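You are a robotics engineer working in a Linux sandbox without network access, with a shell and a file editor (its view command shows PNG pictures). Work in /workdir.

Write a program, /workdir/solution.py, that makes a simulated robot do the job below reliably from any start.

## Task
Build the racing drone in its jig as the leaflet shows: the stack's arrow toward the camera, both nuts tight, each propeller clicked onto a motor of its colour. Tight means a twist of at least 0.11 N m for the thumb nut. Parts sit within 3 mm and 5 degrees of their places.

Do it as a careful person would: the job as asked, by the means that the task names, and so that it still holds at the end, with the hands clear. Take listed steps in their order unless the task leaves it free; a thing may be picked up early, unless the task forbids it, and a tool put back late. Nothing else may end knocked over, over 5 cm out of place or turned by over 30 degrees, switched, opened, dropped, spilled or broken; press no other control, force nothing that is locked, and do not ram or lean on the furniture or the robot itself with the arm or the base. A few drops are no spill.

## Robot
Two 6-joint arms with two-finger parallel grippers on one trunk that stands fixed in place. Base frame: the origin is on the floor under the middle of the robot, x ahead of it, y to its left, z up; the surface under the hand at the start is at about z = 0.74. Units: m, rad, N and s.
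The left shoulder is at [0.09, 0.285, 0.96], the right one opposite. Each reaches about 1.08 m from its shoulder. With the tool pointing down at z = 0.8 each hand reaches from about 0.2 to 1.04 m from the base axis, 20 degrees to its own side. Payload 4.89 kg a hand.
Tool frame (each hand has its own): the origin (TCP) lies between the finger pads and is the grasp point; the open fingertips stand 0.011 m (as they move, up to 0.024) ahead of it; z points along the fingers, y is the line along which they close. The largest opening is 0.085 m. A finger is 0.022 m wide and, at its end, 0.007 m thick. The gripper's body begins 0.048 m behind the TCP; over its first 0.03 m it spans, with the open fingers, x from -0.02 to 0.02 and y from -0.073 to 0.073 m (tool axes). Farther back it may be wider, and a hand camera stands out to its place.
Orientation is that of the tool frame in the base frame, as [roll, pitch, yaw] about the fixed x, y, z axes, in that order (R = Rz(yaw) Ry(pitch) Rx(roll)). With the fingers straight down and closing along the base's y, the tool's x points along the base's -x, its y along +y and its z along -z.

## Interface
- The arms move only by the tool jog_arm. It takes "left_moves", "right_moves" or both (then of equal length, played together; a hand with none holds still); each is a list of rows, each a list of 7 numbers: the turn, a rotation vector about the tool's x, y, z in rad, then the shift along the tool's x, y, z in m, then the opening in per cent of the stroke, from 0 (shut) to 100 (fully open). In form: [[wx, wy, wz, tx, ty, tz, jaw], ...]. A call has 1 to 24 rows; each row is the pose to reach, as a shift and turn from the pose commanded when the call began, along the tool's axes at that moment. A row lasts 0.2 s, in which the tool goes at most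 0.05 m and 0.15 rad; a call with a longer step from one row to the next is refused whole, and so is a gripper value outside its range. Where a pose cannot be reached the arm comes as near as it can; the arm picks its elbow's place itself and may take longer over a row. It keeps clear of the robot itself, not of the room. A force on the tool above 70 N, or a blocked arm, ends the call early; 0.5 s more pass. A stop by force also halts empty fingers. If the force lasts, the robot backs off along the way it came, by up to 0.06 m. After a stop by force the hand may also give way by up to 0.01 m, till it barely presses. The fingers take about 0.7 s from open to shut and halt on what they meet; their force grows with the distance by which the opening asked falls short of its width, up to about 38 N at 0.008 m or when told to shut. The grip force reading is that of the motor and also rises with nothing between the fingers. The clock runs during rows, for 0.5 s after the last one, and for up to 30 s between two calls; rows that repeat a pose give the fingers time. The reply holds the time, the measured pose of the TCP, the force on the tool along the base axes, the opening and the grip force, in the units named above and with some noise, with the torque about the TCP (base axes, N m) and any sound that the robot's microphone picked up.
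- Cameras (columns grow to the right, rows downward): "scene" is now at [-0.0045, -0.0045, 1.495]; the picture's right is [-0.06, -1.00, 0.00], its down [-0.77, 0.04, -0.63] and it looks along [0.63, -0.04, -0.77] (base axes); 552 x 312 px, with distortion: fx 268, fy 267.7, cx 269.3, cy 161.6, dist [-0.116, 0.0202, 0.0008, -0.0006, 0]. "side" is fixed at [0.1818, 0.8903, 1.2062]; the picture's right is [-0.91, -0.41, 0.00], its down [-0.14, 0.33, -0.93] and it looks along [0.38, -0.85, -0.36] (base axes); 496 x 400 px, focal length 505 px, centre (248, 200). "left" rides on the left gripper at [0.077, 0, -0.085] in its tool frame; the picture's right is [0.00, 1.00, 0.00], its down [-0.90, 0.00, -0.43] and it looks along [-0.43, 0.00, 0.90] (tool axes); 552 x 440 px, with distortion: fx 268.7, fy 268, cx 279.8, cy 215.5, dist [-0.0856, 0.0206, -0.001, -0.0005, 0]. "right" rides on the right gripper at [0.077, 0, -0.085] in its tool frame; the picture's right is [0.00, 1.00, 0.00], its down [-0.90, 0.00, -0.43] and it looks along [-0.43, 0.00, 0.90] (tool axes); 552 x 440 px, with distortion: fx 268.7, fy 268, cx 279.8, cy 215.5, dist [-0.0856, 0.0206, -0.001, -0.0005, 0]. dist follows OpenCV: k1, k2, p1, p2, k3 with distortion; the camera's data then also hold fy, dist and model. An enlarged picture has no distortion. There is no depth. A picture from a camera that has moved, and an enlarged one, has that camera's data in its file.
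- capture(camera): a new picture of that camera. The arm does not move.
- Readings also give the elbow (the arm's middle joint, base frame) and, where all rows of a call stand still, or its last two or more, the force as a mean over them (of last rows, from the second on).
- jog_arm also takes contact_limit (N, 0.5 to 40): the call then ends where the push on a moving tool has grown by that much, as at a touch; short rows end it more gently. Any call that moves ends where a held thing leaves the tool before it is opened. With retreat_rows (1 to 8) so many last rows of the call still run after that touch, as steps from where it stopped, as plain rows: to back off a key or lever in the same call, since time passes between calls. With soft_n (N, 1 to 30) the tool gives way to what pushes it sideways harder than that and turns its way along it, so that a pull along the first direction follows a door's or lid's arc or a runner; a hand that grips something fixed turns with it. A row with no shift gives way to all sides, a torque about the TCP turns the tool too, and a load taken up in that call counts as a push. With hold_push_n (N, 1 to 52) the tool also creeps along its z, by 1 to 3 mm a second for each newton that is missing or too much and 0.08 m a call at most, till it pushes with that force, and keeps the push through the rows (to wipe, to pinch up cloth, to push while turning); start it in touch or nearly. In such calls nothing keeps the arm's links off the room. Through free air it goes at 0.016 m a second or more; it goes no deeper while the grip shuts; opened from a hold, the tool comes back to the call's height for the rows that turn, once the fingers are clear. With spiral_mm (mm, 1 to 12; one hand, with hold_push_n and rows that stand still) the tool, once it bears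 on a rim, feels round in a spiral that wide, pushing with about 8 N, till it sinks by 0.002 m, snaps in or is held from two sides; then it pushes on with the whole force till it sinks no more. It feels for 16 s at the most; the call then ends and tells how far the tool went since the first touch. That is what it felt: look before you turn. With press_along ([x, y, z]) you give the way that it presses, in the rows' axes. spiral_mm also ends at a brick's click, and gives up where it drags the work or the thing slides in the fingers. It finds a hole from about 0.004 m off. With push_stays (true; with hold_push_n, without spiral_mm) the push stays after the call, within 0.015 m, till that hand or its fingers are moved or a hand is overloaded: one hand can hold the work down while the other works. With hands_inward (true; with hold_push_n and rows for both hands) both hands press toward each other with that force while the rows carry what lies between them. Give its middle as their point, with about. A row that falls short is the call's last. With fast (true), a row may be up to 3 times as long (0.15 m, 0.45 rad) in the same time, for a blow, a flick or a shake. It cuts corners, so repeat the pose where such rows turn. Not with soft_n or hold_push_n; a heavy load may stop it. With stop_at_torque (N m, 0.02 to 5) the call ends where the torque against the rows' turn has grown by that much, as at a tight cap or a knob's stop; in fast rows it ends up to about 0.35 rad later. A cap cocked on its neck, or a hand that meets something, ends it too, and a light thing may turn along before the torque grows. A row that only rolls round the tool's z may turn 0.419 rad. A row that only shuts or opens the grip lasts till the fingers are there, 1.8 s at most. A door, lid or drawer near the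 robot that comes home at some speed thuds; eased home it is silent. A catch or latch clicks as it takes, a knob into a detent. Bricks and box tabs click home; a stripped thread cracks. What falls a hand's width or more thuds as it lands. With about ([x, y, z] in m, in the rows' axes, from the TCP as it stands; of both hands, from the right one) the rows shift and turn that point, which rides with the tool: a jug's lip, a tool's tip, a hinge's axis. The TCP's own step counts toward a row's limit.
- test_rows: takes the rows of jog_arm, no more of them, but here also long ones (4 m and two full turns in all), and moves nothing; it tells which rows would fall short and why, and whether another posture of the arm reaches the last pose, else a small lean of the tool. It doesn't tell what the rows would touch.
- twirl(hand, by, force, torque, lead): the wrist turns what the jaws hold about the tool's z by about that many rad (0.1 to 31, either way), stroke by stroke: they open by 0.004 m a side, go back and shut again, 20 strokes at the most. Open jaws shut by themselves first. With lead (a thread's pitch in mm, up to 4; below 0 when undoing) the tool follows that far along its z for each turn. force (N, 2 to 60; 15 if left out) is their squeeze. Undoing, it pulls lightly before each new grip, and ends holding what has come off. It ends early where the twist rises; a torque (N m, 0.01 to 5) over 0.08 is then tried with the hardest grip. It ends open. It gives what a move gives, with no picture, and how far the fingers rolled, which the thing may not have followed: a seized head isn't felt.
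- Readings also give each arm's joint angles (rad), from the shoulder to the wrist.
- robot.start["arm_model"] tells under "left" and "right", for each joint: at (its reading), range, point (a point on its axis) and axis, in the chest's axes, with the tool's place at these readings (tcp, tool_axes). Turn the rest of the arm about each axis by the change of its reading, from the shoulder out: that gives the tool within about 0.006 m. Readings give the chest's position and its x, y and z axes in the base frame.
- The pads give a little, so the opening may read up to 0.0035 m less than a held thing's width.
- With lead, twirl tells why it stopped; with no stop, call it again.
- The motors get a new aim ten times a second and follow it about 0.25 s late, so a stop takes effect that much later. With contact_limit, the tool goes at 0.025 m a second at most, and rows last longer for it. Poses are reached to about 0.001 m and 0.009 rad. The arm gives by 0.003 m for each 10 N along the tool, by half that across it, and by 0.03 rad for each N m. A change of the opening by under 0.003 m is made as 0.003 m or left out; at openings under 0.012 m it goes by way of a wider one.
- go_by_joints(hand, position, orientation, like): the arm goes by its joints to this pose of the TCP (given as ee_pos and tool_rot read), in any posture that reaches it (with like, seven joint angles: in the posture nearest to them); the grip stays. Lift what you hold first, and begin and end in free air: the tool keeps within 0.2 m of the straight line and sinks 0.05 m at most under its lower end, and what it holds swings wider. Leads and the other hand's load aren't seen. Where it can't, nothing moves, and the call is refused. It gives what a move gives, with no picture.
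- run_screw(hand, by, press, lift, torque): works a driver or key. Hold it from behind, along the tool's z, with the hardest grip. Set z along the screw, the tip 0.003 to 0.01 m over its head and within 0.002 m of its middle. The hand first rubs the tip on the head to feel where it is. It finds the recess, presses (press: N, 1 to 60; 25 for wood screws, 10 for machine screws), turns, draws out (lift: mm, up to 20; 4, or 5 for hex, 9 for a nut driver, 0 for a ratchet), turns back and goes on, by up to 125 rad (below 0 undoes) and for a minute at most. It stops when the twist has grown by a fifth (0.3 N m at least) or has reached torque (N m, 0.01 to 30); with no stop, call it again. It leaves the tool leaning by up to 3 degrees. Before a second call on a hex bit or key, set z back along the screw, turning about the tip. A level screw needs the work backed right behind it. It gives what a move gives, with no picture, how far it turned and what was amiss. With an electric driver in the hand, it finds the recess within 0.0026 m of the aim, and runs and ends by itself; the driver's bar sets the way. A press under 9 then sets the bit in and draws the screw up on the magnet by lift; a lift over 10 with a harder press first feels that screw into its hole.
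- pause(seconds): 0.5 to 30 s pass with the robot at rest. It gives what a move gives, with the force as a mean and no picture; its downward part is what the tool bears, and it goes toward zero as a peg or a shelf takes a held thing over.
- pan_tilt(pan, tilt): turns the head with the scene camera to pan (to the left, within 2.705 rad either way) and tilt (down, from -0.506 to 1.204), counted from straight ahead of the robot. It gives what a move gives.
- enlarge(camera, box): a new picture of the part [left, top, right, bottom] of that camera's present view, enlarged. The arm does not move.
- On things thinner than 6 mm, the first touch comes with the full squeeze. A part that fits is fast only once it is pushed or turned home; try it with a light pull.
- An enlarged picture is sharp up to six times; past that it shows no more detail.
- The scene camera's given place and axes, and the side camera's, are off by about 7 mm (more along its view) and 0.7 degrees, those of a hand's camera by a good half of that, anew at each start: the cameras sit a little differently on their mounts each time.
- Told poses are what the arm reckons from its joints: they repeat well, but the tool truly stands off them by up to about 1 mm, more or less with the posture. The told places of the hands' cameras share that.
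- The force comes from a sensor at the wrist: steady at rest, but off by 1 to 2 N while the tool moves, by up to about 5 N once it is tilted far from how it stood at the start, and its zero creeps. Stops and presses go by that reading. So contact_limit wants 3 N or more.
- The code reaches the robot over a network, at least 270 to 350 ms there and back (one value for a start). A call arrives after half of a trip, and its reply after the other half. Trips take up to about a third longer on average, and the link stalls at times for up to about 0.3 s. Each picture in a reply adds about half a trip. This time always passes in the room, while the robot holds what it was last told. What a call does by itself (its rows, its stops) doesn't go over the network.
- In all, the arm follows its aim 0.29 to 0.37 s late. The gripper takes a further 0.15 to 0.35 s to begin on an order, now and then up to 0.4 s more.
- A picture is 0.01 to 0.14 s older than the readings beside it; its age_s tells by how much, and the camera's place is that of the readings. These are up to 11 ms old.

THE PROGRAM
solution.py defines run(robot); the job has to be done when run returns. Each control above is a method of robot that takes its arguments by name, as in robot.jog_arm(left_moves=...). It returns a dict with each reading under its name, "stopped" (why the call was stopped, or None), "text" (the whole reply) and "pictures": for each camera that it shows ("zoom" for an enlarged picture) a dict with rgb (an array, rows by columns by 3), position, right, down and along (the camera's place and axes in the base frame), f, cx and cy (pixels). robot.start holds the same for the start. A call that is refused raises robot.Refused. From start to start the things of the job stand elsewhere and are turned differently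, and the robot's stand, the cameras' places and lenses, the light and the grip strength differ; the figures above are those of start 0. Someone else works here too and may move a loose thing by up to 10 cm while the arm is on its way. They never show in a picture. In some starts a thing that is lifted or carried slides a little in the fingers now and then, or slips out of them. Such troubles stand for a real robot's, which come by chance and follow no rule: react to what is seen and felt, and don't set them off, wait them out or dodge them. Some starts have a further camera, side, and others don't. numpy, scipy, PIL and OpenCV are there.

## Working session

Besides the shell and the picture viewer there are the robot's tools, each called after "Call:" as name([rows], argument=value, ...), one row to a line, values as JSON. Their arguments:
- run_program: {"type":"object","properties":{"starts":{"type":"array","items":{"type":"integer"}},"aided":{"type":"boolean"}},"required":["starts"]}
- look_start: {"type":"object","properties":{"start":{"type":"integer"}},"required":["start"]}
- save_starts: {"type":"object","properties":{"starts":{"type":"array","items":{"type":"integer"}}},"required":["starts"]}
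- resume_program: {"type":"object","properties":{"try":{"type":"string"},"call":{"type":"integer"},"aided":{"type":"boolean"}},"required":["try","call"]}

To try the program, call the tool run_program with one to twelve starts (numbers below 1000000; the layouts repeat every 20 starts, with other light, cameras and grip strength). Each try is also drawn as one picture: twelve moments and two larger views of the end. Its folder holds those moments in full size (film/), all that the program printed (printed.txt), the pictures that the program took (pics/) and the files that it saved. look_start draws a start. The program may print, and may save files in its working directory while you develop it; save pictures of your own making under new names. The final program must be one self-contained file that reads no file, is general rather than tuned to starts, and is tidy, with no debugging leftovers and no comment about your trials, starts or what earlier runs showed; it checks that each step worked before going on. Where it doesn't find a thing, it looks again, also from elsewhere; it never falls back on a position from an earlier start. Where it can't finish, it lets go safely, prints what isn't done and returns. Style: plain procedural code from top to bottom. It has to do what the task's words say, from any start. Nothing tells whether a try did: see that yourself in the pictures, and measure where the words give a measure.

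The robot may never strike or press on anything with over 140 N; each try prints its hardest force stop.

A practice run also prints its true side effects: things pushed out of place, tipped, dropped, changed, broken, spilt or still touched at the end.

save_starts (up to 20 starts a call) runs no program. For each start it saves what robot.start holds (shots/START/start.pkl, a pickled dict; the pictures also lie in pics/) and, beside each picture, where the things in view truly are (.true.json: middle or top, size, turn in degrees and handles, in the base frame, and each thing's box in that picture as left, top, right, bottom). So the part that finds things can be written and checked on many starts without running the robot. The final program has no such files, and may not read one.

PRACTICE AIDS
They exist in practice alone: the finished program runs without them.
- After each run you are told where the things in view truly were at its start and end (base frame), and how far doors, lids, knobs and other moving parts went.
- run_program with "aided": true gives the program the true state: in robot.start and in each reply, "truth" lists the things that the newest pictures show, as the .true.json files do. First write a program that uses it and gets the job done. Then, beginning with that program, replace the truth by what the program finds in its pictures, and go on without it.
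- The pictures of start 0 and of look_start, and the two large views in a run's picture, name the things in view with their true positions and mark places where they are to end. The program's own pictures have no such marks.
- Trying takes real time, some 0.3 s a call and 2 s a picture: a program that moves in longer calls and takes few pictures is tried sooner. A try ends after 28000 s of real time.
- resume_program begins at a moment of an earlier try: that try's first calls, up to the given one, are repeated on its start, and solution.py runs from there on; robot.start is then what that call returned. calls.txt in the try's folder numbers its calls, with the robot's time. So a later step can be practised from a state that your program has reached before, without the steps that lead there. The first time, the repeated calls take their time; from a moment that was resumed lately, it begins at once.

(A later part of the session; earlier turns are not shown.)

```bash
cd /workdir/dev && cat vision.py motion.py
```

```text
from parts import *
# ---------------------------------------------------------------- finding things

HUES = {"red": (2, 16, 0.35), "blue": (213, 25, 0.35), "green": (130, 50, 0.2), "purple": (280, 35, 0.25),
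        "orange": (24, 10, 0.55), "gold": (42, 12, 0.55), "wood": (38, 16, 0.2)}


def ramp(x, low, high):
    return np.clip((x - low) / (high - low), 0, 1)


def colour_map(view, colour):
    """How well each pixel shows this colour, from 0 to 1."""
    if colour.startswith("not "):
        return 1 - colour_map(view, colour[4:])
    if "hsv" not in view:
        image = view["image"] + 1
        high, low = image.max(2), image.min(2)
        greyness = (high - low) / high + (high < 0.8 * np.median(high))
        white = np.median(image[greyness <= np.percentile(greyness, 30)], axis=0)
        gain = white.mean() / white
        view["hsv"] = cv2.split(cv2.cvtColor(image * np.where(image > 250, gain.max(), gain), cv2.COLOR_RGB2HSV))
        small = cv2.resize(np.minimum(view["hsv"][2], 255).astype(np.uint8), None, fx=0.25, fy=0.25)
        view["ground"] = cv2.resize(cv2.medianBlur(small, 31), high.shape[::-1]) + np.float32(1)
    hue, saturation, value = view["hsv"]
    if colour == "dark":
        return ramp(value / np.maximum(view["ground"], 0.7 * np.median(view["ground"])), 0.8, 0.5) * ramp(saturation, 0.6, 0.4)
    if colour == "white":
        return ramp(value / view["ground"], 1.0, 1.15) * ramp(saturation, 0.3, 0.15)
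    centre, width, least = HUES[colour]
    return (ramp(np.abs((hue - centre + 180) % 360 - 180), 1.3 * width, 0.7 * width)
            * ramp(saturation, least - 0.1, least + 0.1) * ramp(value * saturation, 8, 20))


def colour_score(model, T, view):
    """How well the model's spots show their colours at this pose."""
    means = [cv2.remap(colour_map(view, colour), project(view, apply(T, points))[None].astype(np.float32), None,
                       cv2.INTER_LINEAR).mean() for colour, points in model["spots"]]
    return np.prod(np.add(means, 0.05) / 1.05) ** (1 / len(means))


def candidates(model, view, level, area, yaws, cell=2 * MM, keep=6):
    """Level poses within area (x0, x1, y0, y1) at which the model's spots show their colours, best first."""
    rim = int(max(np.linalg.norm(points[:, :2], axis=1).max() for _, points in model["spots"]) / cell) + 2
    xs, ys = [np.arange(low - rim * cell, high + rim * cell, cell) for low, high in (area[:2], area[2:])]
    grid = np.stack(np.meshgrid(xs, ys, 0.0, indexing="ij"), -1)[:, :, 0]
    nx, ny = len(xs) - 2 * rim, len(ys) - 2 * rim
    blur = max(0.3, 0.4 * cell * view["K"][0, 0] / (view["T"][2, 3] - level))
    plans = [cv2.remap(cv2.GaussianBlur(colour_map(view, colour), (0, 0), blur),
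                       project(view, grid + (0, 0, level + points[0, 2])).astype(np.float32), None, cv2.INTER_LINEAR)
             for colour, points in model["spots"]]
    best, best_yaw = np.zeros((nx, ny), np.float32), np.zeros((nx, ny))
    for yaw in yaws:
        score = 1
        for plan, (_, points) in zip(plans, model["spots"]):
            steps = np.round(apply(turn(z=yaw), points)[:, :2] / cell).astype(int) + rim
            score = score * (sum(plan[i:i + nx, j:j + ny] for i, j in steps) / len(steps) + 0.05) / 1.05
        best_yaw[score > best] = yaw
        best = np.maximum(best, score)
    best **= 1 / len(plans)
    found = []
    while len(found) < keep and best.max() > 0.45:
        i, j = np.unravel_index(best.argmax(), best.shape)
        found.append((best[i, j], flat(xs[i + rim], ys[j + rim], level, best_yaw[i, j])))
        cv2.circle(best, (int(j), int(i)), 10, 0, -1)
    return found


def turned(T, angles):
    return [T @ turn(z=angle) for angle in angles]


def find(model, view, level, area, yaws=np.radians(np.arange(0, 360, 6)), cell=2 * MM):
    """The model's likely poses in one view, as (score, pose) pairs; scores run from 0 to 1."""
    found = []
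    for colours, T in candidates(model, view, level, area, yaws, cell):
        if len(visible_edges(model, T, view)[0]) < 0.6 * len(visible_edges(model, T, {**view, "blockers": []})[0]):
            continue
        for _, T in search(model, turned(T, (-0.1, -0.05, 0, 0.05, 0.1)), view, 3 * cell, cell / 2):
            T, share, _ = refine(model, T, [view], (1e-3, 1e-3, 0.1, 0.01, 0.01, 0.002), (1.5, 1))
            found.append((np.sqrt(share * colour_score(model, T, view)), T))
    return sorted(found, key=lambda item: -item[0])


def measure(model, starts, view, reach, slack, blockers=()):
    """The best fit to be had near any of these poses: the pose and the share of its edges that were found."""
    near = [T for _, T in search(model, starts, view, reach, max(reach / 6, 0.4 * MM), blockers, keep=4)]
    fits = [refine(model, T, [view], slack, blockers=blockers) for T in [starts[0]] + near]
    T, share, _ = max(fits, key=lambda fit: fit[1])
    return T, share
from vision import *
# ---------------------------------------------------------------- the hands

DOWN = turn(y=np.pi)
STROKE = 85.2 * MM
WRIST_OFFSET = 0.134
WRIST_RANGE = 2.98
CAMERA_BOX = (40, 108, -27, 27, -135, -68)


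def tool_pose(x, y, z, yaw):
    return flat(x, y, z, yaw) @ DOWN


def fingertip(opening):
    """How far the fingertips stand ahead of the TCP."""
    return (np.sqrt(57.5 ** 2 - (opening / MM / 2 - 5.6) ** 2) - 33.2) * MM


def hand_boxes(opening):
    """Boxes round the fingers, their links and the gripper's body, in mm of the tool frame."""
    half, tip = opening / MM / 2, fingertip(opening) / MM
    boxes = [(-40, 40, -62, 62, -230, -48)]
    for low, high, thick, wide in ((tip - 12, tip, 8, 11), (tip - 38, tip - 12, 14, 11), (-48, tip - 38, 32, 19)):
        boxes += [(-wide, wide, half, half + thick, low, high), (-wide, wide, -half - thick, -half, low, high)]
    return boxes


def hand_solids(opening):
    model = new_model()
    for box in hand_boxes(opening):
        add_solid(model, rectangle(*box[:4]), *box[4:])
    return model["solids"]


def hand_points(opening):
    """Points that fill the hand and its camera, closer together toward the fingertips."""
    points = []
    for box in hand_boxes(opening) + [CAMERA_BOX]:
        step = 3.5 if box[5] > 0 else 9 if box[4] > -50 else 30
        axes = [np.linspace(a, b, int((b - a) / step) + 2) for a, b in zip(box[::2], box[1::2])]
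        points.append(np.stack(np.meshgrid(*axes), -1).reshape(-1, 3))
    return np.vstack(points) * MM


def clearance(points, obstacles):
    """At least how far the points are from the obstacles, which are (solids, pose) pairs."""
    least = 1.0
    for solids, place in obstacles:
        local = apply(inv(place), points)
        for planes in solids:
            least = min(least, (local @ planes[:, :3].T - planes[:, 3]).max(1).min())
    return least


def new_hand(robot, name):
    hand = {"robot": robot, "name": name, "side": 1 if name == "left" else -1, "jaw": 100.0, "fix": np.eye(4),
            "base": np.add(robot.start["arm_model"][name]["point"][0], robot.start["chest position"]), "held": None}
    take_readings(hand, robot.start)
    lens = make_view(robot.start["pictures"][name])
    hand.update(aim=hand["pose"], mount=inv(hand["pose"]) @ lens["told"], K=lens["K"], dist=lens["dist"],
                size=np.array(lens["rgb"].shape[1::-1]))
    return hand


def take_readings(hand, reply):
    name = hand["name"]
    hand["pose"] = shift(*reply[name + "_ee_pos"])
    hand["pose"][:3, :3] = Rotation.from_euler("xyz", reply[name + "_tool_rot"]).as_matrix()
    hand.update(opening=reply[name + "_opening"], force=np.array(reply[name + "_ft_force"]), text=reply.get("text", ""))


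def wrist_middle(hand, T):
    """The tool's yaw at which the wrist would be in the middle of its range."""
    x, y = T[:2, 3] - hand["base"][:2]
    return np.arctan2(y, x) + hand["side"] * np.arcsin(min(1, WRIST_OFFSET / np.hypot(x, y)))


def wrist_angle(hand, T):
    return wrap(yaw_of(T @ DOWN) - wrist_middle(hand, T))


def between(hand, A, B, step=0.045):
    """Poses on the way from A to B, a row apart, turning the way the wrist can."""
    ends = []
    for T in (A, B):
        yaw = wrist_middle(hand, T) + wrist_angle(hand, T)
        ends.append(np.r_[T[:3, 3], yaw, untwist(T @ DOWN @ turn(z=-yaw))[:3]])
    change = ends[1] - ends[0]
    n = int(max(np.linalg.norm(change[:3]) / step, np.linalg.norm(change[3:]) / 0.135)) + 1
    return [shift(*v[:3]) @ turn(*v[4:]) @ tool_pose(0, 0, 0, v[3]) for v in np.linspace(*ends, n + 1)[1:]]


def through(hand, goals, step=0.045):
    return [T for A, B in zip([hand["aim"]] + goals, goals) for T in between(hand, A, B, step)]


def jog(hand, poses, **options):
    """Play the poses as rows. Returns why the hand did not get to the end, or None."""
    for first in range(0, len(poses), 20):
        batch = poses[first:first + 20]
        rows = [[*map(float, untwist(inv(hand["aim"]) @ T)), hand["jaw"]] for T in batch]
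        reply = hand["robot"].jog_arm(**{hand["name"] + "_moves": rows}, **options)
        take_readings(hand, reply)
        if reply["stopped"]:
            line = [T for A, B in zip([hand["aim"]] + batch, batch) for T in between(hand, A, B, 0.3 * MM)]
            hand["aim"] = min(line, key=lambda T: np.linalg.norm(untwist(inv(T) @ hand["pose"]) * (.1, .1, .1, 1, 1, 1)))
            return reply["stopped"]
        hand["aim"] = batch[-1]
        miss = untwist(inv(hand["aim"]) @ hand["pose"])
        if np.linalg.norm(miss[:3]) > 0.03 or np.linalg.norm(miss[3:]) > (2 + 0.3 * np.linalg.norm(hand["force"])) * MM:
            hand["aim"] = hand["pose"]
            if np.linalg.norm(miss[:3]) > 0.05 or np.linalg.norm(miss[3:]) > 6 * MM:
                return "out of reach"
    return None


def go(hand, *goals, step=0.045, **options):
    return jog(hand, through(hand, list(goals), step), **options)


def set_opening(hand, opening):
    """The opening for the rows to come."""
    hand["jaw"] = float(np.clip(100 * (opening + 0.4 * MM) / STROKE, 0, 100)) if opening > 0 else 0.0


def grip(hand, opening):
    set_opening(hand, opening)
    return jog(hand, [hand["aim"]])


def at_height(T, z):
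    return shift(z=z - T[2, 3]) @ T


def cruising_height(world, hand):
    """The TCP's height at which the fingers and what they hold pass over everything on the bench."""
    below = fingertip(0)
    if hand["held"]:
        below = max(below, apply(hand["in hand"], hand["held"]["model"]["edges"][:, :3])[:, 2].max())
    return world["jig"][2, 3] + 0.06 + below


def travel(world, hand, goal):
    """Up to a safe height, across (drawing back from the leaflet where need be) and down to the goal."""
    height = max(goal[2, 3], cruising_height(world, hand))
    start, end = at_height(hand["aim"], max(hand["aim"][2, 3], height)), at_height(goal, height)
    body = hand_points(max(hand["opening"], hand["jaw"] / 100 * STROKE))[::3]
    if hand["held"]:
        body = np.vstack([body, apply(hand["in hand"], hand["held"]["model"]["edges"][::5, :3])])
    routes = []
    for back in (0, 0.05, 0.1, 0.16, 0.24):
        line = max(start[0, 3], end[0, 3]) - back
        stops = [shift(x=min(0, line - T[0, 3])) @ T for T in (start, end)]
        goals = [hand["aim"], start, *stops, end, goal]
        poses = through(hand, [B for A, B in zip(goals, goals[1:]) if not np.allclose(A, B, atol=1e-6)] or [goal])
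        room = min(clearance(apply(T, body), [(LEAFLET["solids"], world["leaflet"])]) for T in poses)
        routes.append((min(room, 0.015) - 0.01 * back, poses))
    return jog(hand, max(routes, key=lambda route: route[0])[1])


def park(world, hand):
    goal = tool_pose(0.45, hand["side"] * 0.6, world["jig"][2, 3] + 0.25, 0)
    if hand["held"]:
        goal = tool_pose(*apply(world["jig"], (0, hand["side"] * 0.42, 0))[:2], cruising_height(world, hand), 0)
    if np.linalg.norm(hand["aim"][:3, 3] - goal[:3, 3]) > 0.02:
        travel(world, hand, goal)


def use(world, name):
    """This hand, with the other one out of its way."""
    for other, hand in world["hands"].items():
        if other != name:
            park(world, hand)
    return world["hands"][name]


def look(world, hand, points=None, margin=8 * MM):
    """A view from the hand's camera: all of it, or enlarged round these points."""
    if points is None:
        picture = hand["robot"].capture(camera=hand["name"])["pictures"][hand["name"]]
    else:
        lens = {"T": hand["pose"] @ hand["mount"] @ hand["fix"], "K": hand["K"], "dist": hand["dist"]}
        pixels = np.clip(project(lens, np.vstack([points + d for d in np.vstack([np.eye(3), -np.eye(3)]) * margin])), 0, hand["size"])
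        size = hand["size"] * np.clip((np.ptp(pixels, axis=0) / hand["size"]).max(), 1 / 5, 1)
        corner = np.clip((pixels.min(0) + pixels.max(0) - size) / 2, 0, hand["size"] - size)
        picture = hand["robot"].enlarge(camera=hand["name"], box=[*map(float, corner), *map(float, corner + size)])["pictures"]["zoom"]
    view = make_view(picture, hand["fix"])
    view["tool"] = view["told"] @ inv(hand["mount"])
    view["blockers"] = [(hand_solids(hand["opening"]), view["tool"]), (LEAFLET["solids"], world["leaflet"])]
    return view
```

```bash
cd /workdir/dev && cat setup.py wrap.py build.py
```

```text
from motion import *
from scipy.optimize import least_squares
# ---------------------------------------------------------------- getting to know the bench

TABLE_HEIGHT = 0.74
JIG_THICKNESS = 12 * MM
JIG_YAWS = np.radians(np.arange(-42, 43, 6))


class Unfinished(Exception):
    """The job can't go on."""


def around(T, reach):
    return T[0, 3] - reach, T[0, 3] + reach, T[1, 3] - reach, T[1, 3] + reach


def find_bench(world, robot):
    """The rough places of the jig and the leaflet, from the head's camera."""
    picture = robot.start["pictures"]["scene"]
    for pan in (0, 0.35, -0.35, None):
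        view = make_view(picture)
        jigs = find(JIG, view, TABLE_HEIGHT + JIG_THICKNESS, (0.25, 0.9, -0.45, 0.45), JIG_YAWS, 6 * MM)
        if jigs and jigs[0][0] > 0.7:
            world["jig"] = at_height(jigs[0][1], TABLE_HEIGHT + JIG_THICKNESS)
            starts = turned(jigs[0][1] @ shift(0.2, 0, -JIG_THICKNESS), np.radians(np.arange(-9, 10, 3)))
            for _, T in search(LEAFLET, starts, view, 0.15, 5 * MM):
                T, share, _ = refine(LEAFLET, T, [view], (1e-3, 1e-3, 0.1, 0.01, 0.01, 0.002))
                if share > 0.5:
                    world["leaflet"] = at_height(T, TABLE_HEIGHT)
                    return
        if pan is not None:
            robot.pan_tilt(pan=pan, tilt=0.85)
            picture = robot.capture(camera="scene")["pictures"]["scene"]
    raise Unfinished("the jig and its leaflet were not found")


def calibrate(world, hand):
    """Look at the jig from several sides to learn how the hand's camera really sits. Returns the views."""
    rough, views, poses = world["jig"], [], []
    set_opening(hand, 0)
    for yaw, lean in ((1.3, 0), (-2.5, 0), (-0.5, 0.4), (0.4, 0), (-1.5, 0)):
        goal = (shift(*world["jig"][:3, 3]) @ turn(x=-hand["side"] * lean)
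                @ tool_pose(0, 0, 0.125, hand["side"] * yaw) @ shift(x=-0.015))
        travel(world, hand, goal)
        view = look(world, hand)
        for score, T in find(JIG, view, rough[2, 3], around(rough, 0.06), JIG_YAWS, 4 * MM)[:1]:
            T, share, _ = refine(JIG, T, [view], (0.03, 0.03, 0.03, 0.01, 0.01, 0.01), (5, 3, 2, 1.4, 1, 0.8))
            print("jig", hand["name"], round(score, 2), round(share, 2), untwist(T).round(4))  # dev
            if share > 0.55:
                views.append(view)
                poses.append(T)
                world["jig"] = flat(*T[:2, 3], rough[2, 3], yaw_of(T))
        if len(views) == 3:
            break
    else:
        raise Unfinished("the jig could not be measured")
    corners = np.array([(0.1 * sx, 0.1 * sy, 0) for sx, sy in CORNERS])

    def misfit(v):
        pixels = [project({**view, "T": view["told"] @ twist(v[:6])}, apply(flat(*v[6:]), corners))
                  - project(view, apply(T, corners)) for view, T in zip(views, poses)]
        return np.r_[np.ravel(pixels) / 0.3, v[:3] / 0.01, v[3:6] / 0.004, (v[8] - TABLE_HEIGHT - JIG_THICKNESS) / MM]

    fit = least_squares(misfit, np.r_[np.zeros(6), world["jig"][:3, 3], yaw_of(world["jig"])], x_scale=MM)
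    hand["fix"], world["jig"] = twist(fit.x[:6]), flat(*fit.x[6:])
    print("fix", (fit.x * 1000).round(2), "rms", fit.fun[:-7].std().round(2))  # dev
    for view in views:
        view["T"] = view["told"] @ hand["fix"]
    return views


def sweep(world, hand, places):
    """Wide views from above these places, given in the jig's frame for the left hand and mirrored for the right."""
    views = []
    set_opening(hand, 0)
    for x, y in places:
        travel(world, hand, tool_pose(*apply(world["jig"], (x, hand["side"] * y, 0.23)), 0))
        views.append(look(world, hand))
    return views


COUNTS = {"red arm": 2, "blue arm": 2, "mid plate": 1, "stack": 1, "camera": 1, "top plate": 1, "nut": 2,
          "red propeller": 2, "blue propeller": 2}
SWEEP = [(0.13, 0.27), (-0.1, 0.27), (-0.1, 0.05), (0.1, 0.05), (0.15, 0.42), (-0.05, 0.42)]
STAND_HEIGHTS = {"mid plate": 9 * MM, "top plate": 12 * MM, "red propeller": 16 * MM, "blue propeller": 16 * MM}


def table_level(world):
    return world["jig"][2, 3] - JIG_THICKNESS


def middle(kind, T):
    return apply(T, (0.076 if "arm" in kind else 0, 0, 0))


def sightings(world, kind, views):
    """Where things of this kind show in the views, as (score, pose) pairs, best first and each thing once."""
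    level, found = table_level(world) + STAND_HEIGHTS.get(kind, 0), []
    for view in views:
        width, height = view["rgb"].shape[1::-1]
        seen = on_plane(view, [(0, 0), (width, 0), (0, 0.7 * height), (width, 0.7 * height)], level)
        low, high = (np.clip(limit, world["jig"][:3, 3] - 0.65, world["jig"][:3, 3] + 0.65) for limit in (seen.min(0), seen.max(0)))
        found += find(MODELS[kind], view, level, (low[0], high[0], low[1], high[1]))
    distinct = []
    for score, T in sorted(found, key=lambda item: -item[0]):
        if all(np.linalg.norm(middle(kind, T) - middle(kind, other)) > 0.016 for _, other in distinct):
            distinct.append((score, T))
    return distinct


def survey(world):
    """Measure both hands' cameras, then list all the loose parts."""
    views = []
    for name in ("right", "left"):
        hand = use(world, name)
        views += calibrate(world, hand) + sweep(world, hand, SWEEP[:2])
    world["bottom"] = {"kind": "bottom plate", "model": BOTTOM, "T": world["jig"], "placed": True}
    world["parts"] = [world["bottom"]]
    world["leaflet"], _, _ = refine(LEAFLET, world["leaflet"], views, (1e-3, 1e-3, 0.03, 0.015, 0.015, 1e-3), (10, 6, 3, 2))
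    for kind, count in COUNTS.items():
        found = sightings(world, kind, views)[:count]
        print("seen", kind, [(round(float(score), 2), *T[:2, 3].round(3).tolist()) for score, T in found])  # dev
        poses = [T for score, T in found if score > 0.55]
        for T in poses + [None] * (count - len(poses)):
            world["parts"].append({"kind": kind, "model": MODELS[kind], "T": T, "placed": False})


# ---- development wrapper
import pickle as _pickle, time as _time, traceback as _tb
np.set_printoptions(precision=4, suppress=True, linewidth=200)
_LOG = []
class _Proxy:
    def __init__(s, r):
        s.r = r; s.start = r.start; s.Refused = r.Refused; s.t = r.start["t"]; s.n = 0
        _LOG.append(("start", {}, r.start))
    def __getattr__(s, name):
        if name.startswith("__"): raise AttributeError(name)
        def call(**kw):
            rep = getattr(s.r, name)(**kw); s.n += 1
            _LOG.append((name, kw, rep)); s.t = rep.get("t", s.t)
            if rep.get("stopped") or any(k in rep.get("text", "").lower() for k in ("sound", "click", "thud", "short")) and name != "test_rows":
                _print(f"   [{s.n}] {name} stopped={rep.get('stopped')} |", [l for l in rep["text"].split("\n") if not l.startswith(("left", "right", "chest", "head", "t:"))])
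            return rep
        return call
_print = print
_P = [None]
def print(*a, **k): _print(f"[{_P[0].n} {_P[0].t:.0f}s]", *a, **k)
_run = run
def run(robot):
    _P[0] = _Proxy(robot); t = _time.time()
    try: _run(_P[0])
    except Exception: _print(_tb.format_exc())
    finally:
        for _, _, rep in _LOG:
            for p in (rep.get("pictures") or {}).values():
                p["rgb"] = cv2.imencode(".png", p["rgb"])[1]
        _pickle.dump(_LOG, open("log.pkl", "wb"))
        _print("real", round(_time.time() - t), "from", _time.strftime("%H:%M:%S", _time.gmtime(t)), "cpu", round(_time.process_time()), "sim", _P[0].t, "calls", _P[0].n)
import sys,re
def build(files,dev=True,out='/workdir/solution.py',extra=''):
    src=''
    for f in files:
        t=open('/workdir/dev/'+f+'.py').read()
        t=re.sub(r'^from (geo|parts|vision|motion|setup|job) import \*\n','\n\n',t,flags=re.M)
        t=t.replace('from scipy.optimize import least_squares\n','')
        src+=t
    src=src.replace('from scipy.spatial.transform','from scipy.optimize import least_squares\nfrom scipy.spatial.transform',1)
    if dev: src+=open('/workdir/dev/wrap.py').read()+extra
    else: src=''.join(l for l in src.splitlines(True) if not l.rstrip().endswith('# dev'))
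    compile(src,'s','exec'); open(out,'w').write(src)
if __name__=='__main__':
    build(['geo','parts','vision','motion','setup']+[a for a in sys.argv[1:] if a!='final'],'final' not in sys.argv)
```

```bash
cd /workdir/dev && cat job.py
```

```text
from setup import *
# ---------------------------------------------------------------- picking a part up

# In mm of each part's frame. width: between the fingers; tip: height of the fingertips; spots: where along x it can be
# taken; turns: the hand's yaws on it, the better first; copies: how many yaws of it fit its seat; entry: how far above its
# seat it meets its pins; holes: what has to line up; sight: where in the tool frame its seat can be seen past it.
HANDLING = {
    "arm": dict(width=12, tip=1.2, spots=(94, 88, 80), turns=(0, 180), copies=1, entry=12.1, holes=((16, 0), (35, 0)), sight=(55, 28)),
    "mid plate": dict(width=58, tip=-3.5, spots=(0, -5, 5), turns=(0, 180), copies=1, entry=40.1, holes=((-40, 0), (40, 0)), sight=(60, 58)),
    "stack": dict(width=39, tip=1.5, spots=(0, -4, 4), turns=(0, 180), copies=1, entry=16.1, holes=((-15, -15), (15, 15)), sight=(55, 10)),
    "camera": dict(width=22, tip=13, spots=(-3,), turns=(0, 180), copies=1, entry=11.1, holes=((-9, -11), (9, 11)), sight=(50, 10)),
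    "top plate": dict(width=44, tip=-3, spots=(0, -10, 10), turns=(0, 180), copies=2, entry=11.2, holes=((-40, 0), (40, 0)), sight=(60, 50)),
    "nut": dict(width=17.6, tip=4, spots=(0,), turns=range(0, 360, 30), copies=6, entry=8.8, holes=((0, 0),), sight=(35, 10)),
    "propeller": dict(width=15, tip=1.5, spots=(0,), turns=(0, 180), copies=2, entry=8, holes=((0, 0),), sight=(35, 28)),
}


def handling(part):
    return HANDLING[part["kind"].removeprefix("red ").removeprefix("blue ")]


def obstacles(world, but=None):
    """Everything on the bench as (solids, pose) pairs."""
    held = [hand["held"] for hand in world["hands"].values()]
    return [(JIG["solids"], world["jig"]), (LEAFLET["solids"], world["leaflet"])] + [
        (part["model"]["solids"], part["T"]) for part in world["parts"]
        if part["T"] is not None and not any(part is other for other in held + [but])]


def nearby(things, T, reach=0.3):
    return [(solids, place) for solids, place in things
            if solids is LEAFLET["solids"] or np.linalg.norm(place[:2, 3] - T[:2, 3]) < reach]


def seats(part, seat):
    return turned(seat, np.arange(handling(part)["copies"]) * 2 * np.pi / handling(part)["copies"])


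def seat_cost(world, hand, part, tool):
    """How awkward it is to let go of the part at this tool pose."""
    if abs(wrist_angle(hand, tool)) > WRIST_RANGE:
        return np.inf
    room = clearance(apply(tool, hand_points((handling(part)["width"] + 5) * MM)), nearby(obstacles(world, part), tool, 0.15))
    return 0.3 * abs(wrist_angle(hand, tool)) + 8 * ramp(room, 2 * MM, -2 * MM)


def plan_grasps(world, part, seat, names):
    """Ways to take the part so that it can be set on its seat, as (cost, hand's name, tool in the part's frame, gap)."""
    how, plans = handling(part), []
    things = nearby(obstacles(world, part), part["T"])
    for spot in how["spots"]:
        for yaw in how["turns"]:
            grasp = tool_pose(spot * MM, 0, how["tip"] * MM + fingertip(how["width"] * MM), np.radians(yaw))
            tool = part["T"] @ grasp
            rooms = [(min(clearance(apply(tool, hand_points(how["width"] * MM + 2 * gap)), things), gap), gap)
                     for gap in (5 * MM, 3.5 * MM, 2 * MM)]
            room, gap = max(rooms)
            for name in names:
                hand = world["hands"][name]
                if abs(wrist_angle(hand, tool)) < WRIST_RANGE:
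                    cost = (min(seat_cost(world, hand, part, T @ grasp) for T in seats(part, seat))
                            + 6 * ramp(room, 3 * MM, 0) + 10 * ramp(room, 0, -8 * MM) + 0.1 * abs(wrist_angle(hand, tool))
                            + 0.3 * how["spots"].index(spot) + 1.5 * ("arm" in part["kind"] and yaw != 0)
                            + 15 * max(0, 0.05 - hand["side"] * (tool[1, 3] - seat[1, 3])))
                    plans.append((cost, name, grasp, gap))
    return sorted((plan for plan in plans if plan[0] < np.inf), key=lambda plan: plan[0])


def watch_pose(world, hand, part, tool):
    """An upright tool pose with about this yaw from which the part shows in front of the fingers."""
    x, y, _ = middle(part["kind"], part["T"])
    pose = tool_pose(x, y, cruising_height(world, hand), yaw_of(tool @ DOWN))
    for back in (0.03, 0.015, 0):
        T = pose @ shift(x=-back)
        if (abs(wrist_angle(hand, T)) < WRIST_RANGE
                and clearance(apply(T, hand_points(0.06)), [(LEAFLET["solids"], world["leaflet"])]) > 0.01):
            return T
    return tool_pose(x - 0.03, y, pose[2, 3] + 0.03, 0)


def polish(world, part, T, view):
    """The exact pose of a loose part that shows near T, and its score. It may lie aslant or on top of something."""
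    model, blockers = part["model"], obstacles(world, part)[:1]
    T, share = measure(model, [T], view, 2 * MM, (2e-3, 2e-3, 0.05, 0.005, 0.005, 0.3 * MM), blockers)
    if part["kind"] == "mid plate" or share < 0.6:
        eye = view["T"][:3, 3]
        starts = [shift(*(eye - T[:3, 3]) * rise / (eye[2] - T[2, 3])) @ T @ turn(z=yaw) @ turn(roll, pitch)
                  for rise in (0, -7 * MM, 7 * MM) for yaw in (0, -0.05, 0.05)
                  for roll in (0, -0.17, 0.17) for pitch in (0, -0.12, 0.12)]
        aslant, better = measure(model, starts, view, 6 * MM, (0.1, 0.1, 0.05, 0.005, 0.005, 0.005), blockers)
        aslant, better, _ = refine(model, aslant, [view], (0.1, 0.1, 0.05, 0.005, 0.005, 0.005), blockers=blockers)
        if better > share + 0.03:
            T, share = aslant, better
    return T, np.sqrt(share * colour_score(model, T, view))


def spot_part(world, part, view):
    """Update a loose part's pose from this view; returns whether it shows there."""
    twins = [other for other in world["parts"] if other is not part and other["kind"] == part["kind"] and other["T"] is not None]
    found = [T for score, T in sightings(world, part["kind"], [view]) if score > 0.4
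             and all(np.linalg.norm(middle(part["kind"], T)[:2] - middle(part["kind"], twin["T"])[:2]) > 0.016 for twin in twins)]
    fits = [polish(world, part, T, view) for T in found[:2]]
    T, score = max(fits, key=lambda fit: fit[1], default=(None, 0))
    print("spot", part["kind"], round(score, 2), None if T is None else untwist(T).round(4))  # dev
    if score < 0.68:
        return False
    if part["T"] is not None:
        T = min(seats(part, T), key=lambda S: abs(wrap(yaw_of(S) - yaw_of(part["T"]))))
        if part["kind"] == "nut":
            T = T @ turn(z=yaw_of(part["T"]) - yaw_of(T))
    part["T"] = T
    return True


def seek(world, part, names):
    """Look for a part that is not where it was: first round that place, then over the whole bench."""
    places = [(name, place) for place in SWEEP for name in names]
    if part["T"] is not None:
        x, y, _ = apply(inv(world["jig"]), middle(part["kind"], part["T"]))
        name = min(names, key=lambda name: -world["hands"][name]["side"] * y)
        side = world["hands"][name]["side"]
        places = [(name, (min(x + dx, 0.15), side * y)) for dx in (0, 0.09, -0.07)] + sorted(places, key=lambda item: item[0] != name)
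    for name, place in places:
        if spot_part(world, part, sweep(world, use(world, name), [place])[0]):
            return
    raise Unfinished(f"the {part['kind']} was not found")


def outline(part, T):
    return apply(T, part["model"]["edges"][::3, :3])


def measure_in_hand(world, hand, view):
    """Update how the held part sits in the fingers; returns its pose, or None if it does not show there."""
    part = hand["held"]
    tip = shift(z=fingertip(hand["opening"]))
    starts = [view["tool"] @ tip @ twist((0, pitch, 0, 0, 0, sink)) @ inv(tip) @ hand["in hand"]
              for pitch in (0, -0.08, 0.08, -0.18, 0.18) for sink in (0, -2 * MM, 2 * MM)]
    T, share = measure(part["model"], starts, view, 5 * MM, (0.02, 0.05, 0.02, 0.003, 0.002, 0.001))
    print("in hand", round(share, 2), (untwist(inv(hand["in hand"]) @ inv(view["tool"]) @ T) * 1000).round(1), "open", hand["opening"])  # dev
    if share < 0.35:
        return None
    hand["in hand"] = inv(view["tool"]) @ T
    return T


def holds(hand):
    return abs(hand["opening"] / MM + 1.5 - handling(hand["held"])["width"]) < 4.5


def let_go(world, hand):
    """Open a little and rise clear."""
    part, hand["held"] = hand["held"], None
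    part["T"] = hand["pose"] @ hand["in hand"]
    grip(hand, (handling(part)["width"] + 6) * MM)
    rise(world, hand)


def rise(world, hand):
    clear = hand["aim"] @ shift(z=-0.015)
    return jog(hand, between(hand, hand["aim"], clear, 0.008)
               + between(hand, clear, at_height(clear, max(clear[2, 3], cruising_height(world, hand))), 0.025))


def take(world, hand, part, grasp, gap):
    """Lower the open fingers round the part and shut them; returns whether it is held as planned."""
    how = handling(part)
    tool, opening = part["T"] @ grasp, how["width"] * MM + 2 * gap
    set_opening(hand, opening)
    over = tool @ shift(z=-(part["model"]["edges"][:, 2].max() - how["tip"] * MM + 4 * MM))
    if travel(world, hand, over):
        return False
    tool = shift(*(over[:2, 3] - hand["pose"][:2, 3]) / 2) @ tool
    if go(hand, tool, step=4 * MM, contact_limit=4):
        short = (inv(hand["pose"]) @ tool)[2, 3]
        print("touched", round(short * 1000, 1), hand["force"])  # dev
        if short > max(1, 1.5 - how["tip"]) * MM:
            return False
        go(hand, hand["aim"] @ shift(z=fingertip(opening) - fingertip(how["width"] * MM) - 0.5 * MM))
    grip(hand, 0)
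    hand["held"], hand["in hand"] = part, inv(shift(z=hand["pose"][2, 3] - tool[2, 3]) @ grasp)
    if holds(hand) and measure_in_hand(world, hand, look(world, hand, outline(part, part["T"]))) is not None:
        return True
    hand["held"] = None
    grip(hand, opening)
    return False


def pick(world, part, seat, names):
    """Find the part, take it and lift it. Returns the hand that holds it."""
    for attempt in range(6):
        if part["T"] is None:
            seek(world, part, names)
        plans = plan_grasps(world, part, seat, names)
        if not plans:
            break
        _, name, grasp, _ = plans[attempt // 2 % len(plans)]
        hand, expected = use(world, name), middle(part["kind"], part["T"])
        set_opening(hand, (handling(part)["width"] + 10) * MM)
        travel(world, hand, watch_pose(world, hand, part, part["T"] @ grasp))
        if not spot_part(world, part, look(world, hand)):
            seek(world, part, names)
            continue
        plans = plan_grasps(world, part, seat, [name])
        if not plans or np.linalg.norm(middle(part["kind"], part["T"]) - expected) > 0.02:
            continue
        cost, _, grasp, gap = plans[attempt // 2 % len(plans)]
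        print("take", name, "cost", round(cost, 1), "gap", gap, untwist(grasp @ DOWN).round(3))  # dev
        taken = take(world, hand, part, grasp, gap)
        rise(world, hand)
        if taken and holds(hand):
            return hand
        hand["held"] = None
    raise Unfinished(f"the {part['kind']} could not be picked up")


# ---------------------------------------------------------------- setting it on its seat

def holes(part):
    return np.array([(x, y, 0) for x, y in handling(part)["holes"]]) * MM


def measure_anchors(world, anchors, view, blockers):
    """Measure the parts that a seat belongs to, each from where the one before it turned out to be."""
    moved = np.eye(4)
    for anchor in anchors:
        first = anchor is anchors[0]
        swings = (0, -0.015, 0.015, -0.03, 0.03) if "arm" in anchor["kind"] else (0,)
        T, share = measure(anchor["model"], turned(moved @ anchor["T"], swings), view, (3 if first else 0.8) * MM,
                           (2e-3, 2e-3, 0.01, 0.002, 0.002, 0.5 * MM) if first else (1e-3, 1e-3, 3e-3, 5e-4, 5e-4, 1e-4),
                           [thing for thing in obstacles(world, anchor) if thing[0] is not JIG["solids"]] + blockers)
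        print("anchor", anchor["kind"], round(share, 2), (untwist(inv(anchor["T"]) @ T) * 1000).round(1))  # dev
        if share < 0.3 and first:
            return False
        T = T if share >= 0.3 else moved @ anchor["T"]
        T = flat(*T[:3, 3], yaw_of(T))
        moved, anchor["T"] = T @ inv(anchor["T"]), T
    return True


def sight_seat(world, hand, anchors, offset):
    """Bring the held part beside its seat and measure both. Returns the seat, or None if the part is gone."""
    part = hand["held"]
    for x, y in np.multiply(handling(part)["sight"], [(1, 1), (1, -1), (1.3, 1.3), (1.3, -1.3)]) * MM:
        seat = min(seats(part, anchors[-1]["T"] @ offset), key=lambda T: seat_cost(world, hand, part, T @ inv(hand["in hand"])))
        tool = seat @ inv(hand["in hand"])
        centre = apply(seat, holes(part).mean(0))
        goal = at_height(shift(*centre - tool[:3, 3]) @ tool @ shift(-x, -y), cruising_height(world, hand))
        if (abs(wrist_angle(hand, goal)) > WRIST_RANGE + 0.05
                or clearance(apply(goal, hand_points(hand["opening"])), [(LEAFLET["solids"], world["leaflet"])]) < 0.01):
            continue
        travel(world, hand, goal)
        if not holds(hand):
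            return None
        pins = np.vstack([apply(seat @ shift(z=z * MM), holes(part)) for z in (0, handling(part)["entry"])])
        view = look(world, hand, pins, 30 * MM)
        before = anchors[-1]["T"]
        if measure_anchors(world, anchors, view, [(part["model"]["solids"], view["tool"] @ hand["in hand"])]):
            return anchors[-1]["T"] @ inv(before) @ seat
    raise Unfinished(f"the seat of the {part['kind']} was not seen")


def line_up(world, hand, seat):
    """Hold the part just above its pins with its holes over them. Returns its height above the seat, or None if it is gone."""
    part = hand["held"]
    wanted = seat @ shift(z=(handling(part)["entry"] + 3) * MM)
    travel(world, hand, wanted @ shift(z=6 * MM) @ inv(hand["in hand"]))
    goal = wanted @ inv(hand["in hand"])
    for attempt in range(6):
        if attempt == 0:
            go(hand, goal, step=4 * MM, contact_limit=4)
        else:
            go(hand, shift(z=6 * MM) @ goal, goal, step=4 * MM)
        T = measure_in_hand(world, hand, look(world, hand, outline(part, hand["pose"] @ hand["in hand"]))) if holds(hand) else None
        if T is None:
            return None
        if len(holes(part)) == 1:
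            wanted = wanted @ turn(z=wrap(yaw_of(T) - yaw_of(wanted)))
        miss = apply(T, holes(part)) - apply(wanted, holes(part))
        print("miss", (miss * 1000).round(2).tolist(), "tilt", round(tilt_of(T), 3))  # dev
        if np.linalg.norm(miss[:, :2], axis=1).max() < (0.4 + 0.1 * attempt) * MM and tilt_of(T) < 0.02 + 0.005 * attempt:
            break
        goal = wanted @ inv(T) @ hand["aim"]
    return apply(T, holes(part))[:, 2].mean() - seat[2, 3]


def lower(hand, height, entry):
    """Feel the part down its pins, giving way to side forces. Returns how far above its seat it came to rest."""
    floor, unloaded = hand["pose"][2, 3] - height, hand["force"]
    for limit in (5, 8, 12):
        z = hand["aim"][2, 3] - (hand["pose"][2, 3] - floor)
        levels = [level for level in (entry - 3 * MM, 3 * MM, -0.7 * MM) if z + level < hand["aim"][2, 3]]
        stops = [hand["aim"]] + [at_height(hand["aim"], z + level) for level in levels]
        poses = [T for A, B, level in zip(stops, stops[1:], levels) for T in between(hand, A, B, (5 if level == 3 * MM else 1.5) * MM)]
        jog(hand, poses or stops, contact_limit=limit)
        height, push = hand["pose"][2, 3] - floor, hand["force"] - unloaded
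        print("lowered to", round(height * 1000, 1), push.round(1), "open", hand["opening"])  # dev
        if height < 0.8 * MM or height > entry - 0.7 * MM or not holds(hand):
            break
        go(hand, shift(*push[:2] * 0.15 * MM, 0.5 * MM) @ hand["aim"])
    return height


def set_down(world, hand, anchors, offset):
    """Put the held part on its seat; the hand stays there and keeps hold. Returns False if the part is lost on the way."""
    part = hand["held"]
    entry = handling(part)["entry"] * MM
    for _ in range(4):
        seat = sight_seat(world, hand, anchors, offset)
        height = None if seat is None else line_up(world, hand, seat)
        if height is None:
            return False
        height = lower(hand, height, entry)
        if not holds(hand):
            return False
        if height < (entry - 0.7 * MM if part["kind"] == "nut" or "propeller" in part["kind"] else 2 * MM):
            return True
        rise(world, hand)
    raise Unfinished(f"the {part['kind']} does not go onto its seat")


def is_seated(world, hand, part, anchors, offset):
    """Look whether the part sits on its seat."""
    travel(world, hand, watch_pose(world, hand, part, hand["aim"]))
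    view = look(world, hand, outline(part, part["T"]), 25 * MM)
    seat = min(seats(part, anchors[-1]["T"] @ offset), key=lambda T: abs(wrap(yaw_of(T) - yaw_of(part["T"]))))
    blockers = [thing for thing in obstacles(world, part) if thing[0] is not JIG["solids"]]
    starts = [seat @ twist((0, 0, yaw, 0, 0, z)) for z in (0, 3 * MM) for yaw in (0, -0.025, 0.025)]
    T, share = measure(part["model"], starts, view, 3 * MM, (0.03, 0.03, 0.03, 0.003, 0.003, 0.002), blockers)
    off = middle(part["kind"], T) - middle(part["kind"], seat)
    print("seated?", part["kind"], round(share, 2), (off * 1000).round(1), untwist(inv(seat) @ T)[:3].round(3))  # dev
    if share < 0.35:
        return False
    part["T"] = T
    askew = max(tilt_of(T), abs(wrap(yaw_of(T) - yaw_of(seat))) if len(holes(part)) > 1 else 0)
    return np.linalg.norm(off[:2]) < 2.5 * MM and abs(off[2]) < 2 * MM and askew < 0.07


def tighten(world, hand):
    """Run the nut down its stud until it is tight."""
    part = hand["held"]
    for _ in range(3):
        reply = hand["robot"].twirl(hand=hand["name"], by=31, force=15, torque=0.16, lead=0.8)
        take_readings(hand, reply)
        hand["aim"] = hand["pose"]
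        print("twirl", hand["pose"][:3, 3], [l for l in reply["text"].split("\n") if not l.startswith(("right", "left", "chest", "head"))], hand["force"])  # dev
        if "torque" in reply["text"] or "twist" in reply["text"]:
            break
    let_go(world, hand)
    return True


def click_on(world, hand):
    """Press the propeller's hub with the shut fingertips until it clicks."""
    part = hand["held"]
    clicked = "click" in hand["text"]
    part["T"] = hand["pose"] @ hand["in hand"]
    hand["held"] = None
    grip(hand, (handling(part)["width"] + 6) * MM)
    top = tool_pose(*apply(part["T"], (0, 0, 10 * MM + fingertip(0))), yaw_of(hand["aim"] @ DOWN))
    go(hand, shift(z=4 * MM) @ top, step=8 * MM)
    grip(hand, 0)
    go(hand, shift(z=-2 * MM) @ top, step=1.5 * MM, contact_limit=4)
    for force in (20, 35, 50):
        print("press", hand["pose"][:3, 3], hand["force"], clicked)  # dev
        clicked = clicked or "click" in hand["text"]
        if clicked:
            break
        take_readings(hand, hand["robot"].jog_arm(**{hand["name"] + "_moves": [[0, 0, 0, 0, 0, 0, 0]] * 4}, hold_push_n=force))
        hand["aim"] = hand["pose"]
    clicked = clicked or "click" in hand["text"]
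    print("pressed", hand["pose"][:3, 3], hand["force"], clicked)  # dev
    rise(world, hand)
    return clicked


def clear_seat(world, part, seat):
    """If a loose part lies where this one is to go, the other hand picks that up early."""
    points = outline(part, seat)
    for other in world["parts"]:
        if other["kind"] == "mid plate" and other is not part and not other["placed"] and other["T"] is not None:
            if not world["hands"]["right"]["held"] and clearance(points, [(other["model"]["solids"], other["T"])]) < 0.012:
                pick(world, other, world["bottom"]["T"] @ shift(z=8.9 * MM), ["right"])


def fit(world, kind, anchors, offset):
    """One step of the leaflet: a part of this kind goes to this offset from the last of the anchors."""
    seat = anchors[-1]["T"] @ offset
    loose = [part for part in world["parts"] if part["kind"] == kind and not part["placed"]]
    names = [name for name, hand in world["hands"].items() if not hand["held"]]
    part = min(loose, key=lambda part: 50 if part["T"] is None else min([plan[0] for plan in plan_grasps(world, part, seat, names)] + [40]))
    clear_seat(world, part, seat)
    for _ in range(5):
        holding = [name for name, hand in world["hands"].items() if hand["held"] is part]
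        free = [name for name, hand in world["hands"].items() if not hand["held"]]
        hand = use(world, holding[0]) if holding else pick(world, part, seat, free)
        if not set_down(world, hand, anchors, offset):
            print("LOST", kind, hand["pose"][:3, 3], hand["opening"])  # dev
            let_go(world, hand)
            continue
        fast = True
        if kind == "nut":
            fast = tighten(world, hand)
        elif "propeller" in kind:
            fast = click_on(world, hand)
        else:
            let_go(world, hand)
        if is_seated(world, hand, part, anchors, offset) and fast:
            part["placed"] = True
            print("done:", kind)
            return part
    raise Unfinished(f"the {kind} does not stay on its seat")


def build(world):
    bottom = world["bottom"]
    arms = [fit(world, colour + " arm", [bottom], flat(0, 0, 2.9 * MM, np.radians(yaw)))
            for colour, yaw in (("blue", -135), ("red", -45), ("blue", 45), ("red", 135))]
    mid = fit(world, "mid plate", [bottom], shift(z=8.9 * MM))
    fit(world, "stack", [mid], shift(z=2.8 * MM))
    fit(world, "camera", [mid], shift(-58 * MM, 0, 2.8 * MM))
    top = fit(world, "top plate", [mid, bottom], shift(z=37.8 * MM))
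    for x in (-40, 40):
        fit(world, "nut", [top, bottom], shift(x * MM, 0, 40.2 * MM))
    for arm in arms:
        fit(world, arm["kind"].replace("arm", "propeller"), [arm], shift(128 * MM, 0, 25.1 * MM))


def run(robot):
    world = {"hands": {name: new_hand(robot, name) for name in ("left", "right")}}
    try:
        find_bench(world, robot)
        survey(world)
        build(world)
    except Unfinished as reason:
        print("Not finished:", reason)
        return
    for hand in world["hands"].values():
        park(world, hand)
```

```bash
cd /workdir && ls; ls tries 2>/dev/null | head -30; cd dev; cat lg.sh pics.py dump.py show.py rp.py data.py dbg.py
```

```text
dev
pics
runs
shots
solution.py
start0
#!/bin/bash
# lg.sh run from to
awk -v a=${2:-0} -v b=${3:-99999} '{ if (match($0,/\[[0-9]+/)) n=substr($0,RSTART+1,RLENGTH-1)+0; if (n>=a && n<=b) print }' /workdir/runs/$1/printed.txt | grep -v "force on the tool changed" | sed 's/  */ /g' | cut -c1-170
from rp import *
L=loadlog(sys.argv[1]); ims=[]
for n in map(int,sys.argv[3:]):
    while not L[n][2].get('pictures'): n-=1
    im=list(L[n][2]['pictures'].values())[0]['rgb'].copy(); cv2.putText(im,str(n),(4,20),0,0.7,(255,255,0),2); ims.append(im)
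save(ims,'/tmp/m1.png',int(sys.argv[2]))
# replay a run with its own solution.py and keep every measure() call
from rp import *
import inspect,io,contextlib
def dump(run):
    src=open(f'/workdir/runs/{run}/solution.py').read().split('# ---- development wrapper')[0]
    G={}; exec(compile(src,'sol','exec'),G); robot=Fake(loadlog(run)); out=[]; m0=G['measure']
    names={id(m):k for k,m in G['MODELS'].items()}; names[id(G['BOTTOM'])]='bottom'
    def measure(model,starts,view,*a,**k):
        r=m0(model,starts,view,*a,**k); f=inspect.stack()[1]
        hand=f.frame.f_locals.get('hand')
        out.append(dict(n=robot.n,fn=f.function,kind=names.get(id(model)),starts=starts,view={k:v for k,v in view.items() if k not in('hsv','ground','image')},a=a,k=k,T=r[0],share=r[1],opening=hand and hand['opening']))
        return r
    G['measure']=measure
    try:
        with contextlib.redirect_stdout(io.StringIO()): G['run'](robot)
    except Done as e: print(e)
    pickle.dump(out,open(f'/tmp/{run}.fits','wb')); print(run,len(out),robot.n)
def fits(run):
    F=pickle.load(open(f'/tmp/{run}.fits','rb'))
    for f in F: f['view']['image']=cv2.GaussianBlur(f['view']['rgb'].astype(np.float32),(0,0),0.6)
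    return F
if __name__=='__main__':
    for r in sys.argv[1:]: dump(r)
from dump import *
from parts import *
MODELS['bottom']=BOTTOM
ims=[]
for a in sys.argv[2:]:
    run,ns=a.split(':'); F=fits(run)
    for n in ns.split(','):
        fs=[f for f in F if f['n']==int(n)]
        im=overlay(fs[0]['view'],[(MODELS[f['kind']],f['T']) for f in fs],1); cv2.putText(im,n,(4,20),0,0.7,(255,255,0),2); ims.append(im)
save(ims,'/tmp/m1.png',int(sys.argv[1]))
from dbg import *
import importlib.util,sys
def loadlog(run):
    L=pickle.load(open(f'/workdir/runs/{run}/log.pkl','rb'))
    for _,_,rep in L:
        for p in (rep.get('pictures') or {}).values():
            if p['rgb'].ndim<3: p['rgb']=cv2.imdecode(p['rgb'],1)
    return L
class Done(Exception): pass
class Fake:
    class Refused(Exception): pass
    def __init__(s,L): s.L=L; s.start=L[0][2]; s.n=0
    def __getattr__(s,name):
        if name.startswith('__'): raise AttributeError
        def call(**kw):
            s.n+=1
            if s.n>=len(s.L): raise Done('end of log')
            if s.L[s.n][0]!=name: raise Done(f'call {s.n}: {name} vs logged {s.L[s.n][0]}')
            return s.L[s.n][2]
        return call
import pickle,json,glob,numpy as np
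def start(s): return pickle.load(open(f'/workdir/shots/{s}/start.pkl','rb'))
def things(s):
    out=[]
    for f in glob.glob(f'/workdir/shots/{s}/pics/*.true.json'):
        for t in json.load(open(f))['things']:
            if not any(o['name']==t['name'] and o['centre']==t['centre'] for o in out): out.append(t)
    return out
from geo import *
from PIL import Image
import pickle
np.set_printoptions(precision=4,suppress=True,linewidth=170)
def overlay(view,items,up=2,spread=1.0,blockers=()):
    im=cv2.resize(view['rgb'],None,fx=up,fy=up,interpolation=cv2.INTER_CUBIC)
    for model,T in items:
        P,A=visible_edges(model,T,view,blockers)
        if not len(P): continue
        px,n=edge_pixels(view,T,P,A); off,cl=match_edges(view,px,n,spread)
        for p,o,c in zip(px,off,cl):
            q=((p+0.5)*up-0.5)*16
            cv2.circle(im,(int(q[0]),int(q[1])),20,(0,255,0) if abs(o)<1 and c>0.4 else (255,0,255),-1,cv2.LINE_AA,4)
    return im
def save(ims,out,cols=2):
    from mont import mont
    mont(ims,out,cols,1,False)
```

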